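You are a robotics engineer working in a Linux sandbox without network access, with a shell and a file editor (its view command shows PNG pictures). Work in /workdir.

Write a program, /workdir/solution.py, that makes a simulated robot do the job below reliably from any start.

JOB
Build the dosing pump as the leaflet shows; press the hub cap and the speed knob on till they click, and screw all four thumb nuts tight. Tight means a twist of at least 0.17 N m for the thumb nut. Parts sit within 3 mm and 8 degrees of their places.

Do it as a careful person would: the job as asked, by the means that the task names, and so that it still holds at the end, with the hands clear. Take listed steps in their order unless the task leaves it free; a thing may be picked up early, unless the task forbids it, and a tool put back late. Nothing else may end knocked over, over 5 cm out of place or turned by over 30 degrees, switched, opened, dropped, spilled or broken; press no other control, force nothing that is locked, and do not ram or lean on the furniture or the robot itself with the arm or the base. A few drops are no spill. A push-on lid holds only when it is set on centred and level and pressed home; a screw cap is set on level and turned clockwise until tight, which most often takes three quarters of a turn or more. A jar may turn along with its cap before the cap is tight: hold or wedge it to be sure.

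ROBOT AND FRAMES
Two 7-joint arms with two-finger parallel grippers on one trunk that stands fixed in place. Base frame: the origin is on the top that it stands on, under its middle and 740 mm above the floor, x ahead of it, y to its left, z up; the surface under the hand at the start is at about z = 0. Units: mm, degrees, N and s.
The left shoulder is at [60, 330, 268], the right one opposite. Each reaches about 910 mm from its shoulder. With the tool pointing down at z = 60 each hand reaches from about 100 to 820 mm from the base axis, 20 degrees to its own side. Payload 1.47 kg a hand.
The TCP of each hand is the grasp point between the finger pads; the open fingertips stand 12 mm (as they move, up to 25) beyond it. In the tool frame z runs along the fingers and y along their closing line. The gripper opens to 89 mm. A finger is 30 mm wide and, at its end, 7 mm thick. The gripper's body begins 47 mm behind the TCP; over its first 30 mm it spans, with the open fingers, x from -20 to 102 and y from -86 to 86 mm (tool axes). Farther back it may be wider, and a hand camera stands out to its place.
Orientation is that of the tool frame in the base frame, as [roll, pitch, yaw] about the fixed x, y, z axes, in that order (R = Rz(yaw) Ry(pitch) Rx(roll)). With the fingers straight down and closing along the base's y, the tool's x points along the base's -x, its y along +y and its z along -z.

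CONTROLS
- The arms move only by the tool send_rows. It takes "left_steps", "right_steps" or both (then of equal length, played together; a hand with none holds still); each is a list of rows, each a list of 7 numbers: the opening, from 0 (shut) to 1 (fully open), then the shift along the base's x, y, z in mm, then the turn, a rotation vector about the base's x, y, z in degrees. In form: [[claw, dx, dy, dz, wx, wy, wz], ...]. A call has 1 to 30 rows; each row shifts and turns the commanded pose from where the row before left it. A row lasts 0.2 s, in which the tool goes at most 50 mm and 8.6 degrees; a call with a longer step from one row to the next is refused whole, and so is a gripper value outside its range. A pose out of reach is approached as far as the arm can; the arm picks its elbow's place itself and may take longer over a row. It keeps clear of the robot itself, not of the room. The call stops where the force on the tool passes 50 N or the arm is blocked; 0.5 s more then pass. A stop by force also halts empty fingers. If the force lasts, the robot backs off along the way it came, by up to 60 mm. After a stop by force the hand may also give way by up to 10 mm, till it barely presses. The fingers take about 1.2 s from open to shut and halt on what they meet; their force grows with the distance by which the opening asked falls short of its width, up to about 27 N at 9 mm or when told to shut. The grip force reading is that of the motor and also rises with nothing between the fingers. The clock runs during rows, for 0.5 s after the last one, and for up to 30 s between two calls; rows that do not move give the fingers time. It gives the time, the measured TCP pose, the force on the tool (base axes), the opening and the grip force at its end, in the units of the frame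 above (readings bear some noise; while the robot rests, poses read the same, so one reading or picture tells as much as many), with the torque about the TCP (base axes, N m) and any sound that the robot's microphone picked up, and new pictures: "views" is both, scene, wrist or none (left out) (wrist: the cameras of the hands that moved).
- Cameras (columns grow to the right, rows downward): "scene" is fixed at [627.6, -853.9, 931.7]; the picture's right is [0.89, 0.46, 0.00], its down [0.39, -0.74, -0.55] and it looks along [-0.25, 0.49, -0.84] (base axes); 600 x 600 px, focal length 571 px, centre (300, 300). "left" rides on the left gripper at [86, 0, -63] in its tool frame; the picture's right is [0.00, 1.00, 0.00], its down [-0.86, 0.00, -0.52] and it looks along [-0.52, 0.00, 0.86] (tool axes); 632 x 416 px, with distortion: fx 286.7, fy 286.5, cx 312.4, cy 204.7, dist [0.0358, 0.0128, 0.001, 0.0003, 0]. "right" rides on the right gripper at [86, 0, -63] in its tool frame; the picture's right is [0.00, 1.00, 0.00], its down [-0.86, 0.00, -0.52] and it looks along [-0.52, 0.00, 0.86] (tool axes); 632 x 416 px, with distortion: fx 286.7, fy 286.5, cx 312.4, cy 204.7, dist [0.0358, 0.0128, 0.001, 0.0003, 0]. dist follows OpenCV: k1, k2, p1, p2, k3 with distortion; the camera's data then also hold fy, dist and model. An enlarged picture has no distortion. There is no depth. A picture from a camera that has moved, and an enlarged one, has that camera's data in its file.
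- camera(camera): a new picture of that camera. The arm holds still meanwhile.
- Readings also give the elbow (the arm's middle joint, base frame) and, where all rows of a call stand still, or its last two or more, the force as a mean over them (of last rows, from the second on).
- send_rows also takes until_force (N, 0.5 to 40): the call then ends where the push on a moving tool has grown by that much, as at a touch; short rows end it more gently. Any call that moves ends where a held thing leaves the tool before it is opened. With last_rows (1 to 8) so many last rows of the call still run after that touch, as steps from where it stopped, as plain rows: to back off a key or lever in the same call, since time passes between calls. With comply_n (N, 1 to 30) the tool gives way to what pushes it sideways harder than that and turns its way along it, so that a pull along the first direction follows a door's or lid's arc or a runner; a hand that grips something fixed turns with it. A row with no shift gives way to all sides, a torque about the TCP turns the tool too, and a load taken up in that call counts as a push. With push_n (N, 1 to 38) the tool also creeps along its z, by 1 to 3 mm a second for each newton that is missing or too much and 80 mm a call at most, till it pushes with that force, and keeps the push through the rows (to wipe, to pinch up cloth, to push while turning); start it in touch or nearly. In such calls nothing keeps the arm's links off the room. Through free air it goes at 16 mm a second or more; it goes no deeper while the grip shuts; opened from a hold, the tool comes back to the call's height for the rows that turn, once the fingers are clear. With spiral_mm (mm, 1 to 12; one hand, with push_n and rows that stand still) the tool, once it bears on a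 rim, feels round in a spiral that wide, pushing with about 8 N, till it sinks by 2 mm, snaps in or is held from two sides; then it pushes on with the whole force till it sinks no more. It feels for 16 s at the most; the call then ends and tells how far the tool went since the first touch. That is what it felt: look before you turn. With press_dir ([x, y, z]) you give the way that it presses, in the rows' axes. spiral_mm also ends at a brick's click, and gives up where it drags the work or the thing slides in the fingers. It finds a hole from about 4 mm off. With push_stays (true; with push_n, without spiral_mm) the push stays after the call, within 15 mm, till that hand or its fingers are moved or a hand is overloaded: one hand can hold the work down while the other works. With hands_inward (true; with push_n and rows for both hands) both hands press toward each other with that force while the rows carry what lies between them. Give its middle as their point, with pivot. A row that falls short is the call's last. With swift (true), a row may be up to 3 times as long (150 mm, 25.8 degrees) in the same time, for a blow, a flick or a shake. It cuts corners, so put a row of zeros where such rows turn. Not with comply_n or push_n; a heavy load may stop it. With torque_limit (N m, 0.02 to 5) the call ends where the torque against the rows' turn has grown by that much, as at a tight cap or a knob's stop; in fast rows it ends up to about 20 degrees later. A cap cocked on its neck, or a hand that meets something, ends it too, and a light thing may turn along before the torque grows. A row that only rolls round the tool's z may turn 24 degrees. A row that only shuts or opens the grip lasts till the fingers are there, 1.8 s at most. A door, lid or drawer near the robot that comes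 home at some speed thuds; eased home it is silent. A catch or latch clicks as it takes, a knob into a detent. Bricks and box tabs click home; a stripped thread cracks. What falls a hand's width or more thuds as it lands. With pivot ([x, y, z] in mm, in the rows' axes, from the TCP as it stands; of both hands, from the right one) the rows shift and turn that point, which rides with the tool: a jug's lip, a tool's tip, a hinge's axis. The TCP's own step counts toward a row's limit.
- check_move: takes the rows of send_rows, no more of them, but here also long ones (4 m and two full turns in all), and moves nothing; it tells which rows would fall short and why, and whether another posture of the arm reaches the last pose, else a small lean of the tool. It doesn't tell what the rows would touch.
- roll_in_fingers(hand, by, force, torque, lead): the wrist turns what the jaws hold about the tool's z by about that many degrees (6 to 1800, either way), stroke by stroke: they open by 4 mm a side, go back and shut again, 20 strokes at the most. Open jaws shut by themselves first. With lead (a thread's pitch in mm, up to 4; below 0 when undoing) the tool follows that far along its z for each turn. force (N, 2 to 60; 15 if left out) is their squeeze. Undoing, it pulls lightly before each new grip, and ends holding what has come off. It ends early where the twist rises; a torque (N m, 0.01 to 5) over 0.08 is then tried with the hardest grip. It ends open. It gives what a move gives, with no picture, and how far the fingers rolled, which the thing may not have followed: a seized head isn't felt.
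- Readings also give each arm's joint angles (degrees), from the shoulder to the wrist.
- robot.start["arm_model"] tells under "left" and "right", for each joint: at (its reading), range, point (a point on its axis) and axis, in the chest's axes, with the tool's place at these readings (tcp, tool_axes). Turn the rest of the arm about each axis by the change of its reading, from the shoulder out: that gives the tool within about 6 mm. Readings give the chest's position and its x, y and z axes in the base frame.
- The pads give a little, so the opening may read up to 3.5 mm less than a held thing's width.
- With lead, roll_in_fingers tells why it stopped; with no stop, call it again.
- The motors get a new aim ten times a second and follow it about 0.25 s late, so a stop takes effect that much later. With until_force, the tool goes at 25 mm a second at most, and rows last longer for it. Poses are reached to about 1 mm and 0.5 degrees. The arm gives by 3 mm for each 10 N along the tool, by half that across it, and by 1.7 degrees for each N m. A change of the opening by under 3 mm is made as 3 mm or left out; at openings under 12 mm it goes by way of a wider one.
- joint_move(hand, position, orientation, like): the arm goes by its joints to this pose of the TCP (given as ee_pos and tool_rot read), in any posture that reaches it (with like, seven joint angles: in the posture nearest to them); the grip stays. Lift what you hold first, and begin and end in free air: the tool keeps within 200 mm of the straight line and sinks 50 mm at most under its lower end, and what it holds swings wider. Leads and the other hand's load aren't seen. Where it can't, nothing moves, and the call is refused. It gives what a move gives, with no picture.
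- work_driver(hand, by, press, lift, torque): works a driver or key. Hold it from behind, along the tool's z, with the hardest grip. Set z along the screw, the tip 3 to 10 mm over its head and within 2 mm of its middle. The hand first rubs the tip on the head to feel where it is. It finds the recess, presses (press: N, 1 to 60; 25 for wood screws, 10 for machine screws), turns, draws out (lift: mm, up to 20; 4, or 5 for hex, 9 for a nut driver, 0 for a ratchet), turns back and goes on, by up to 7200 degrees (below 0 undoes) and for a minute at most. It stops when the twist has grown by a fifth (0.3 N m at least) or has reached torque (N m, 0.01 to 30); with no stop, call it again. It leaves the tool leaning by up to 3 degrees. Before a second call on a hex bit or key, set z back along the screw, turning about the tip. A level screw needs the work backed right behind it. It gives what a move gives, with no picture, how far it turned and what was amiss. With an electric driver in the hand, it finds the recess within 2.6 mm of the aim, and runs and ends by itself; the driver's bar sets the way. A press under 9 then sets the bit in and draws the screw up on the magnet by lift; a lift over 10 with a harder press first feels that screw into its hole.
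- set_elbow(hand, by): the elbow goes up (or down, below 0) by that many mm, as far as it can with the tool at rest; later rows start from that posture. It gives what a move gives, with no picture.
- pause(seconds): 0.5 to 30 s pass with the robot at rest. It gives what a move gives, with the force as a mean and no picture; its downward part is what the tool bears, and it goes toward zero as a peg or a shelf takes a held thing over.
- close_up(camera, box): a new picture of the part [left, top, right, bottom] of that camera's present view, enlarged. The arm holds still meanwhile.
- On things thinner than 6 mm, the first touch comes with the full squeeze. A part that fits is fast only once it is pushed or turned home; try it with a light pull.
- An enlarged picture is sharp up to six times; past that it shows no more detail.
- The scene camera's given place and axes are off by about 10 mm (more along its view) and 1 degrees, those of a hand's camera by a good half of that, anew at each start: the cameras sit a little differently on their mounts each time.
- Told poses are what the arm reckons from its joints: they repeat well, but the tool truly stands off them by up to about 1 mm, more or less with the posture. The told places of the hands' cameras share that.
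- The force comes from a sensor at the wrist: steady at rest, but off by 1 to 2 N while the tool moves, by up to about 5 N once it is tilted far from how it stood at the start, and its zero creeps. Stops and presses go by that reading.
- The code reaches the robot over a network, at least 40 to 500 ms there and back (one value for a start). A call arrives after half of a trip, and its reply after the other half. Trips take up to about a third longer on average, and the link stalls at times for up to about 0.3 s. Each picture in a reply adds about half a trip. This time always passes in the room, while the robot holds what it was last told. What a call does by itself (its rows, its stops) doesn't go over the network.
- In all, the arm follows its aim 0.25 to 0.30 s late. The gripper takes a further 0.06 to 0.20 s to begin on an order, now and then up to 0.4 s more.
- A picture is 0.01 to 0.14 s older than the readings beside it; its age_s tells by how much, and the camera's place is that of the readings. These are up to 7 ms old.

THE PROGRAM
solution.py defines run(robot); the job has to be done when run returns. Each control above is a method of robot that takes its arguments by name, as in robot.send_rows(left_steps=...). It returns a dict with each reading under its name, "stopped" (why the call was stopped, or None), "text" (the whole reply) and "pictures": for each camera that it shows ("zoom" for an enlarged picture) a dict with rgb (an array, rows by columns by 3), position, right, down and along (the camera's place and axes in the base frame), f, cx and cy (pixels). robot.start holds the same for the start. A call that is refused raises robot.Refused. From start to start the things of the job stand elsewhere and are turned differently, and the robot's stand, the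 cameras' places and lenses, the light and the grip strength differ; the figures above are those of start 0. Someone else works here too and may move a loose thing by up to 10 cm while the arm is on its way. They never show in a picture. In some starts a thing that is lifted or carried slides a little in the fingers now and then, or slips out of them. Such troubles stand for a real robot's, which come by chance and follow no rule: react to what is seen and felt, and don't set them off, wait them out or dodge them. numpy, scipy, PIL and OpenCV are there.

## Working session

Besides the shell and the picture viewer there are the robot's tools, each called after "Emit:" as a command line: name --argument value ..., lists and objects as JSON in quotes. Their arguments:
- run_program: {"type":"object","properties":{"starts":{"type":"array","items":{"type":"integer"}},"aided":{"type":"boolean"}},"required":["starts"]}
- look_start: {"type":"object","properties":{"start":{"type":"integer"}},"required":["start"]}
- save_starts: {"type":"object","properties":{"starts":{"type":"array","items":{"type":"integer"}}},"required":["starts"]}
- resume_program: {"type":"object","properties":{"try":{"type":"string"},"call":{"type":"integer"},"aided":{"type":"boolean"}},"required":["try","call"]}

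Start 0 reads:
time: 0.0
left_ee_pos: [463.5, -3.3, 303.9]
left_tool_rot: [-180.0, 0.1, -179.9]
left_ft_force: [0.0, 0.0, 0.0]
left_wrist_torque: [0.0, 0.0, 0.0]
left_width: 88.8
left_grasp_force: 0.1
left_joint angles: [29.8, 8.8, 10.8, 93.9, -1.7, 77.3, -139.1]
left_elbow: [137.9, 274.1, 550.1]
right_ee_pos: [375.3, -529.9, 371.0]
right_tool_rot: [180.0, 0.0, 180.0]
right_ft_force: [0.0, 0.0, 0.0]
right_wrist_torque: [0.0, 0.0, 0.0]
right_width: 88.8
right_grasp_force: 0.0
right_joint angles: [-59.7, -21.5, 21.5, 113.1, 7.7, 87.1, 140.0]
right_elbow: [44.9, -266.9, 559.1]
chest position: [-0.0, 0.1, 267.9]
chest axes: [[1.0, 0.0002, 0.0], [-0.0002, 1.0, 0.0], [0.0, 0.0, 1.0]]
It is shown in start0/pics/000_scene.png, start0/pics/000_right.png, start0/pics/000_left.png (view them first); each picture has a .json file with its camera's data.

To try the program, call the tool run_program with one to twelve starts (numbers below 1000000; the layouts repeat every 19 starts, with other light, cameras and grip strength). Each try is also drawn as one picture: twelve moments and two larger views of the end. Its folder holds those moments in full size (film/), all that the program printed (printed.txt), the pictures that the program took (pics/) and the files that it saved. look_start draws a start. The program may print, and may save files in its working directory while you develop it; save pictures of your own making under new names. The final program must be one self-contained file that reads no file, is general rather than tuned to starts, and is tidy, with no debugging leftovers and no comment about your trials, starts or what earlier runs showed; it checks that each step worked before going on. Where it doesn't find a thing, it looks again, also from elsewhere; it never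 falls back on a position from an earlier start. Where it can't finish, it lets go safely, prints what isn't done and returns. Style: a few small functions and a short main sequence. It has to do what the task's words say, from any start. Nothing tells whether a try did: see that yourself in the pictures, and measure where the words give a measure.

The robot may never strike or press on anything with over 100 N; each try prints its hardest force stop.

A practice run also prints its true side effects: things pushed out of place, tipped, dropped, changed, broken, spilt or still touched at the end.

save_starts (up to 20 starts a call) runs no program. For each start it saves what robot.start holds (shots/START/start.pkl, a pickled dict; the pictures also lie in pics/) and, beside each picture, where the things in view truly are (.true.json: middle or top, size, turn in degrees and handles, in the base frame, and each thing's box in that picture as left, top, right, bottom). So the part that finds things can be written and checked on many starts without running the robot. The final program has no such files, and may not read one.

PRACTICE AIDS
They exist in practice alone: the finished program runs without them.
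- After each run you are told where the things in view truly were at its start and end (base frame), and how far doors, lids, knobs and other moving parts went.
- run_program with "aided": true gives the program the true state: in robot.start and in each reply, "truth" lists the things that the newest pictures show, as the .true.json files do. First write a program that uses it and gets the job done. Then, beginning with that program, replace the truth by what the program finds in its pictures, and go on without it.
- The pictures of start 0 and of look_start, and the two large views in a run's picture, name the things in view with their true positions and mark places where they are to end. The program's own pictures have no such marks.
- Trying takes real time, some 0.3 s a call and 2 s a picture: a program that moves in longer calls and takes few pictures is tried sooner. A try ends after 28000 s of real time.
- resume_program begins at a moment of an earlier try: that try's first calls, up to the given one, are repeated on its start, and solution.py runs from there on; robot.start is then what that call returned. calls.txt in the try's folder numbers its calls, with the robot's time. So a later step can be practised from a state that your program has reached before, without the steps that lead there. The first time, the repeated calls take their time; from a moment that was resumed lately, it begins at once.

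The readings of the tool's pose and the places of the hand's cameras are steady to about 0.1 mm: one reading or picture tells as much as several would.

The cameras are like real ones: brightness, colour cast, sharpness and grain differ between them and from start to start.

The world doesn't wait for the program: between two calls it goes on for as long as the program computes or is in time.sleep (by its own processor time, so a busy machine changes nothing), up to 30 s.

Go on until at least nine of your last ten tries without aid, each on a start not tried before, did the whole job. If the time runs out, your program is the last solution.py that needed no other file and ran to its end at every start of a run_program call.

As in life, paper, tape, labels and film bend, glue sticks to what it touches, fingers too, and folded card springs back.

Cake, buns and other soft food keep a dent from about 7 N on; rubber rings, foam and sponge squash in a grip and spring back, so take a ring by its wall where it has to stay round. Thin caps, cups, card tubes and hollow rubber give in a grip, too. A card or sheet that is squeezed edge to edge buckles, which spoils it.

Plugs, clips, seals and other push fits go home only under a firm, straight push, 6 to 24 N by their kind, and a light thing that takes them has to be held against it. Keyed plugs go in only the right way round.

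```bash
cd /workdir; ls -laR . | head -50; cat start0/pics/*.json; nproc; free -g; python3 -c "import cv2, scipy, numpy; print(cv2.__version__, scipy.__version__, numpy.__version__)"
```

```text
.:
total 16
drwxr-xr-x  4 agent agent 4096 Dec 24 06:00 .
drwxr-xr-x 22 root  root  4096 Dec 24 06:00 ..
drwxr-xr-x  2 agent agent 4096 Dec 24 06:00 pics
drwxr-xr-x  3 agent agent 4096 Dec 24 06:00 start0

./pics:
total 8
drwxr-xr-x 2 agent agent 4096 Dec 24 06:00 .
drwxr-xr-x 4 agent agent 4096 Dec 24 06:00 ..

./start0:
total 12
drwxr-xr-x 3 agent agent 4096 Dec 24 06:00 .
drwxr-xr-x 4 agent agent 4096 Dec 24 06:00 ..
drwxr-xr-x 2 agent agent 4096 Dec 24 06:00 pics

./start0/pics:
total 1204
drwxr-xr-x 2 agent agent   4096 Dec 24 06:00 .
drwxr-xr-x 3 agent agent   4096 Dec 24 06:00 ..
-rw-r--r-- 1 agent agent    268 Jan  1  1970 000_left.json
-rw-r--r-- 1 agent agent 371356 Jan  1  1970 000_left.png
-rw-r--r-- 1 agent agent    270 Jan  1  1970 000_right.json
-rw-r--r-- 1 agent agent 348723 Jan  1  1970 000_right.png
-rw-r--r-- 1 agent agent    193 Jan  1  1970 000_scene.json
-rw-r--r-- 1 agent agent 484464 Jan  1  1970 000_scene.png
{"position": [378.5, -3.8, 368.3], "right": [-0.0004, 1.0, -0.001], "down": [0.8555, 0.0009, 0.5179], "along": [0.5179, -0.0006, -0.8555], "f": 286.7, "cx": 312.4, "cy": 204.7, "fy": 286.5, "dist": [0.0358, 0.0128, 0.001, 0.0003, 0], "model": "radial", "age_s": 0.029}{"position": [289.2, -530.2, 434.2], "right": [0.0008, 1.0, -0.0008], "down": [0.8564, -0.0004, 0.5163], "along": [0.5163, -0.0011, -0.8564], "f": 286.7, "cx": 312.4, "cy": 204.7, "fy": 286.5, "dist": [0.0358, 0.0128, 0.001, 0.0003, 0], "model": "radial", "age_s": 0.05}{"position": [627.6, -853.9, 931.7], "right": [0.8874, 0.461, 0.0], "down": [0.3855, -0.742, -0.5485], "along": [-0.2529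, 0.4867, -0.8362], "f": 571.1, "cx": 300.0, "cy": 300.0, "age_s": 0.038}2
               total        used        free      shared  buff/cache   available
Mem:               3           0           3           0           0           3
Swap:              0           0           0
4.12.0 1.16.1 2.3.5
```

View /workdir/start0/pics/000_scene.png

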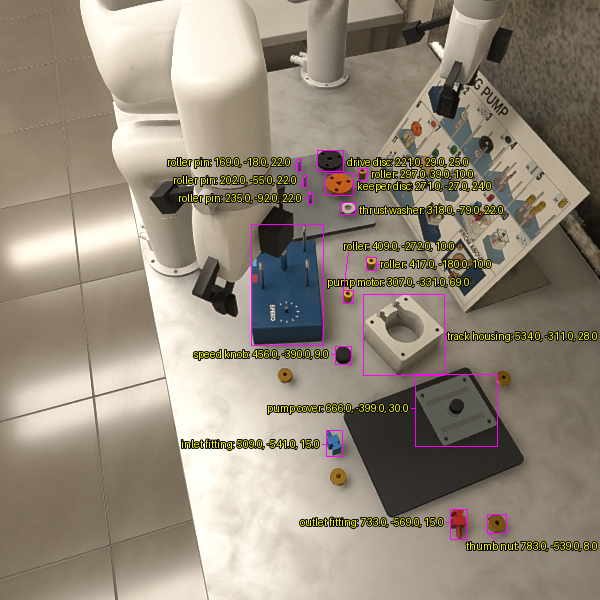

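View /workdir/start0/pics/000_left.png

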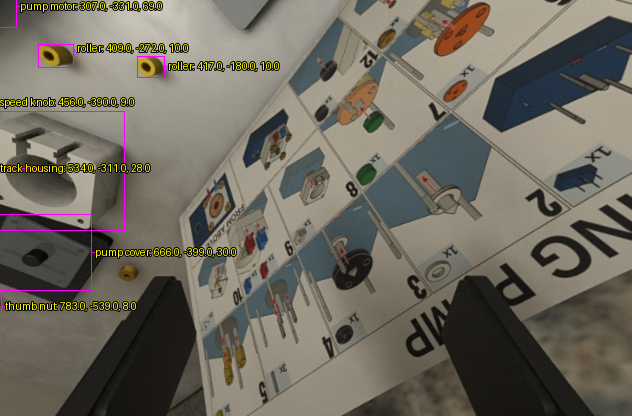

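View /workdir/start0/pics/000_right.png

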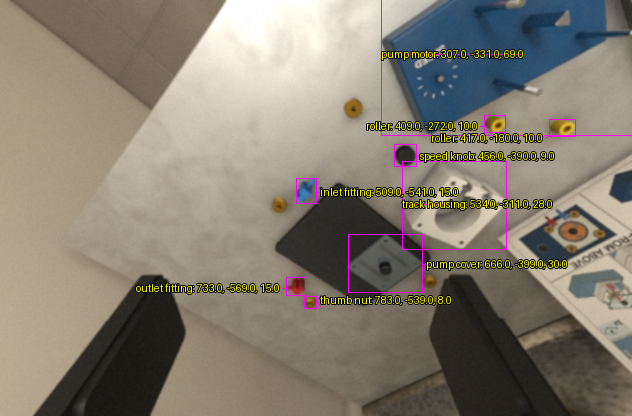

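Emit:
save_starts --starts '[0,1,2,3,4,5,6,7,8,9,10,11,12,13,14,15,16,17,18]'

```text
shots/0: start.pkl, pics/000_scene.true.json, pics/000_right.true.json, pics/000_left.true.json
shots/1: start.pkl, pics/000_scene.true.json, pics/000_right.true.json, pics/000_left.true.json
shots/2: start.pkl, pics/000_scene.true.json, pics/000_right.true.json, pics/000_left.true.json
shots/3: start.pkl, pics/000_scene.true.json, pics/000_right.true.json, pics/000_left.true.json
shots/4: start.pkl, pics/000_scene.true.json, pics/000_right.true.json, pics/000_left.true.json
shots/5: start.pkl, pics/000_scene.true.json, pics/000_right.true.json, pics/000_left.true.json
shots/6: start.pkl, pics/000_scene.true.json, pics/000_right.true.json, pics/000_left.true.json
shots/7: start.pkl, pics/000_scene.true.json, pics/000_right.true.json, pics/000_left.true.json
shots/8: start.pkl, pics/000_scene.true.json, pics/000_right.true.json, pics/000_left.true.json
shots/9: start.pkl, pics/000_scene.true.json, pics/000_right.true.json, pics/000_left.true.json
shots/10: start.pkl, pics/000_scene.true.json, pics/000_right.true.json, pics/000_left.true.json
shots/11: start.pkl, pics/000_scene.true.json, pics/000_right.true.json, pics/000_left.true.json
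shots/12: start.pkl, pics/000_scene.true.json, pics/000_right.true.json, pics/000_left.true.json
shots/13: start.pkl, pics/000_scene.true.json, pics/000_right.true.json, pics/000_left.true.json
shots/14: start.pkl, pics/000_scene.true.json, pics/000_right.true.json, pics/000_left.true.json
shots/15: start.pkl, pics/000_scene.true.json, pics/000_right.true.json, pics/000_left.true.json
shots/16: start.pkl, pics/000_scene.true.json, pics/000_right.true.json, pics/000_left.true.json
shots/17: start.pkl, pics/000_scene.true.json, pics/000_right.true.json, pics/000_left.true.json
shots/18: start.pkl, pics/000_scene.true.json, pics/000_right.true.json, pics/000_left.true.json
```

```bash
cd /workdir; ls -R shots/0; cat shots/0/pics/000_scene.true.json; echo; python3 -c "
import pickle
d=pickle.load(open('shots/0/start.pkl','rb'))
for k,v in d.items():
    if k!='pictures': print(k, repr(v))
for k,v in d['pictures'].items():
    print(k,{a:(b if a!='rgb' else b.shape) for a,b in v.items()})
"
```

```text
shots/0:
pics
start.pkl

shots/0/pics:
000_left.json
000_left.png
000_left.true.json
000_right.json
000_right.png
000_right.true.json
000_scene.json
000_scene.png
000_scene.true.json
{"time_s": 0.0, "things": [{"name": "pump motor", "centre": [307.0, -331.0, 69.0], "size": [190.0, 125.0, 138.0], "yaw": -59.0, "tilt": 0, "foot_top_z": [0.0, 138.0], "box": [251, 224, 323, 345]}, {"name": "thrust washer", "centre": [318.0, -79.0, 22.0], "size": [30.0, 30.0, 4.0], "yaw": -48.0, "tilt": 0, "foot_top_z": [20.0, 24.0], "box": [341, 202, 355, 214]}, {"name": "drive disc", "centre": [221.0, 29.0, 25.0], "size": [58.0, 58.0, 9.0], "yaw": -48.0, "tilt": 0, "foot_top_z": [20.0, 29.0], "box": [317, 150, 343, 171]}, {"name": "roller pin", "centre": [169.0, -18.0, 22.0], "size": [8.0, 8.0,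 36.0], "yaw": -48.0, "tilt": 0, "foot_top_z": [4.0, 40.0], "box": [297, 159, 301, 171]}, {"name": "roller", "centre": [297.0, 39.0, 10.0], "size": [18.0, 17.0, 20.0], "yaw": -30.0, "tilt": 0, "foot_top_z": [0.0, 20.0], "box": [358, 168, 367, 180]}, {"name": "roller pin", "centre": [202.0, -55.0, 22.0], "size": [8.0, 8.0, 36.0], "yaw": -48.0, "tilt": 0, "foot_top_z": [4.0, 40.0], "box": [303, 175, 307, 187]}, {"name": "roller", "centre": [409.0, -272.0, 10.0], "size": [18.0, 17.0, 20.0], "yaw": 71.0, "tilt": 0, "foot_top_z": [0.0, 20.0], "box": [343, 290, 353, 303]}, {"name": "roller pin", "centre": [235.0, -92.0, 22.0], "size": [8.0, 8.0, 36.0], "yaw": -48.0, "tilt": 0, "foot_top_z": [4.0, 40.0], "box": [308, 192, 312, 204]}, {"name": "roller", "centre": [417.0, -180.0, 10.0], "size": [18.0, 17.0, 20.0], "yaw": -148.0, "tilt": 0, "foot_top_z": [0.0, 20.0], "box": [366, 257, 376, 270]}, {"name": "keeper disc", "centre": [271.0, -27.0, 24.0], "size": [58.0, 58.0, 7.0], "yaw": -48.0, "tilt": 0, "foot_top_z": [20.0, 27.0], "box": [325, 173, 353, 195]}, {"name": "track housing", "centre": [534.0, -311.0, 28.0], "size": [100.0, 100.0, 56.0], "yaw": -115.0, "tilt": 0, "foot_top_z": [0.0, 56.0], "box": [363, 294, 444, 375]}, {"name": "inlet fitting", "centre": [509.0, -541.0, 15.0], "size": [18.0, 39.0, 29.0], "yaw": -129.0, "tilt": 0, "foot_top_z": [0.0, 29.0], "box": [326, 430, 342, 456]}, {"name": "outlet fitting", "centre": [733.0, -569.0, 15.0], "size": [18.0, 39.0, 29.0], "yaw": 27.0, "tilt": 0, "foot_top_z": [0.0, 29.0], "box": [450, 509, 467, 539]}, {"name": "pump cover", "centre": [666.0, -399.0, 30.0], "size": [100.0, 100.0, 20.0], "yaw": -41.0, "tilt": 0, "foot_top_z": [20.0, 40.0], "box": [415, 374, 497, 446]}, {"name": "speed knob", "centre": [456.0, -390.0, 9.0],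 "size": [28.0, 28.0, 18.0], "yaw": 128.0, "tilt": 0, "foot_top_z": [0.0, 18.0], "box": [335, 346, 351, 364]}, {"name": "thumb nut", "centre": [783.0, -539.0, 8.0], "size": [25.0, 25.0, 16.0], "yaw": -49.0, "tilt": 0, "foot_top_z": [0.0, 16.0], "box": [487, 514, 506, 533]}]}
stopped None
text 'time: 0.0\nleft_ee_pos: [463.5, -3.3, 303.9]\nleft_tool_rot: [-180.0, 0.1, -179.9]\nleft_ft_force: [0.0, 0.0, 0.0]\nleft_wrist_torque: [0.0, 0.0, 0.0]\nleft_width: 88.8\nleft_grasp_force: 0.1\nleft_joint angles: [29.8, 8.8, 10.8, 93.9, -1.7, 77.3, -139.1]\nleft_elbow: [137.9, 274.1, 550.1]\nright_ee_pos: [375.3, -529.9, 371.0]\nright_tool_rot: [180.0, 0.0, 180.0]\nright_ft_force: [0.0, 0.0, 0.0]\nright_wrist_torque: [0.0, 0.0, 0.0]\nright_width: 88.8\nright_grasp_force: 0.0\nright_joint angles: [-59.7, -21.5, 21.5, 113.1, 7.7, 87.1, 140.0]\nright_elbow: [44.9, -266.9, 559.1]\nchest position: [-0.0, 0.1, 267.9]\nchest axes: [[1.0, 0.0002, 0.0], [-0.0002, 1.0, 0.0], [0.0, 0.0, 1.0]]'
time 0.0
left_ee_pos [463.5, -3.3, 303.9]
left_tool_rot [-180.0, 0.1, -179.9]
left_ft_force [0.0, 0.0, 0.0]
left_wrist_torque [0.0, 0.0, 0.0]
left_width 88.8
left_grasp_force 0.1
left_joint angles [29.8, 8.8, 10.8, 93.9, -1.7, 77.3, -139.1]
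left_elbow [137.9, 274.1, 550.1]
right_ee_pos [375.3, -529.9, 371.0]
right_tool_rot [180.0, 0.0, 180.0]
right_ft_force [0.0, 0.0, 0.0]
right_wrist_torque [0.0, 0.0, 0.0]
right_width 88.8
right_grasp_force 0.0
right_joint angles [-59.7, -21.5, 21.5, 113.1, 7.7, 87.1, 140.0]
right_elbow [44.9, -266.9, 559.1]
chest position [-0.0, 0.1, 267.9]
chest axes [[1.0, 0.0002, 0.0], [-0.0002, 1.0, 0.0], [0.0, 0.0, 1.0]]
arm_model {'left': {'at': [29.75, 8.81, 10.8, 93.92, -1.72, 77.34, -139.13], 'range': [[-175.0, 175.0], [-116.0, 118.0], [-175.0, 175.0], [-3.0, 181.0], [-175.0, 175.0], [-95.0, 178.0], [-175.0, 175.0]], 'point': [[60.0, 330.0, 0.0], [60.0, 330.0, 0.0], [99.0, 307.7, 289.6], [138.3, 273.9, 281.7], [405.7, 46.2, 282.7], [405.7, 46.2, 282.7], [463.4, -3.5, 185.8]], 'axis': [[0.0, 0.0, -1.0], [0.4962, 0.8682, 0.0], [-0.133, 0.076, -0.9882], [0.6482, 0.761, -0.0287], [-0.7389, 0.6376, 0.2177], [0.6534, 0.757, 0.0005], [-0.0015, 0.0006, 1.0]], 'slides': [False, False, False, False, False, False, False], 'tcp': [463.6, -3.6, 36.0], 'tool_axes': [[-1.0, -0.0013, -0.0015], [-0.0013, 1.0, -0.0006], [0.0015, -0.0006, -1.0]]}, 'right': {'at': [-59.67, -21.5, 21.47, 113.08, 7.68, 87.1, 140.03], 'range': [[-175.0, 175.0], [-116.0, 118.0], [-175.0, 175.0], [-3.0, 181.0], [-175.0, 175.0], [-95.0, 178.0], [-175.0, 175.0]], 'point': [[60.0, -330.0, 0.0], [60.0, -330.0, 0.0], [5.8, -237.3, 272.6], [45.3, -266.8, 290.6], [317.2, -481.1, 349.8], [317.2, -481.1, 349.8], [375.3, -529.9, 252.8]], 'axis': [[0.0, 0.0, 1.0], [0.8631, 0.505, 0.0], [-0.1851, 0.3164, 0.9304], [0.6313, 0.7639, -0.1342], [0.7655, -0.6415, -0.0509], [0.6423, 0.7665, -0.0007], [-0.0006, -0.0004, -1.0]], 'slides': [False, False, False, False, False, False, False], 'tcp': [375.3, -530.0, 103.0], 'tool_axes': [[-1.0, -0.0001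, 0.0006], [-0.0001, 1.0, -0.0004], [-0.0006, -0.0004, -1.0]]}}
scene {'position': array([ 627.6, -853.9,  931.7]), 'right': array([0.8874, 0.461 , 0.    ]), 'down': array([ 0.3855, -0.742 , -0.5485]), 'along': array([-0.2529,  0.4867, -0.8362]), 'f': 571.1, 'cx': 300.0, 'cy': 300.0, 'age_s': 0.038, 'rgb': (600, 600, 3)}
right {'position': array([ 289.2, -530.2,  434.2]), 'right': array([ 8.e-04,  1.e+00, -8.e-04]), 'down': array([ 8.564e-01, -4.000e-04,  5.163e-01]), 'along': array([ 0.5163, -0.0011, -0.8564]), 'f': 286.7, 'cx': 312.4, 'cy': 204.7, 'fy': 286.5, 'dist': array([0.0358, 0.0128, 0.001 , 0.0003, 0.    ]), 'model': 'radial', 'age_s': 0.05, 'rgb': (416, 632, 3)}
left {'position': array([378.5,  -3.8, 368.3]), 'right': array([-4.e-04,  1.e+00, -1.e-03]), 'down': array([0.8555, 0.0009, 0.5179]), 'along': array([ 5.179e-01, -6.000e-04, -8.555e-01]), 'f': 286.7, 'cx': 312.4, 'cy': 204.7, 'fy': 286.5, 'dist': array([0.0358, 0.0128, 0.001 , 0.0003, 0.    ]), 'model': 'radial', 'age_s': 0.029, 'rgb': (416, 632, 3)}
```

```bash
cd /workdir; mkdir -p w; python3 -c "
import cv2,numpy as np
ims=[cv2.imread(f'shots/{i}/pics/000_scene.png') for i in range(19)]
ims.append(np.zeros_like(ims[0]))
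for k in range(0,20,6):
    s=ims[k:k+6]
    while len(s)<6: s.append(np.zeros_like(ims[0]))
    cv2.imwrite(f'w/sc{k}.png',np.vstack([np.hstack(s[:3]),np.hstack(s[3:])]))
"
```

```text
(no output)
```

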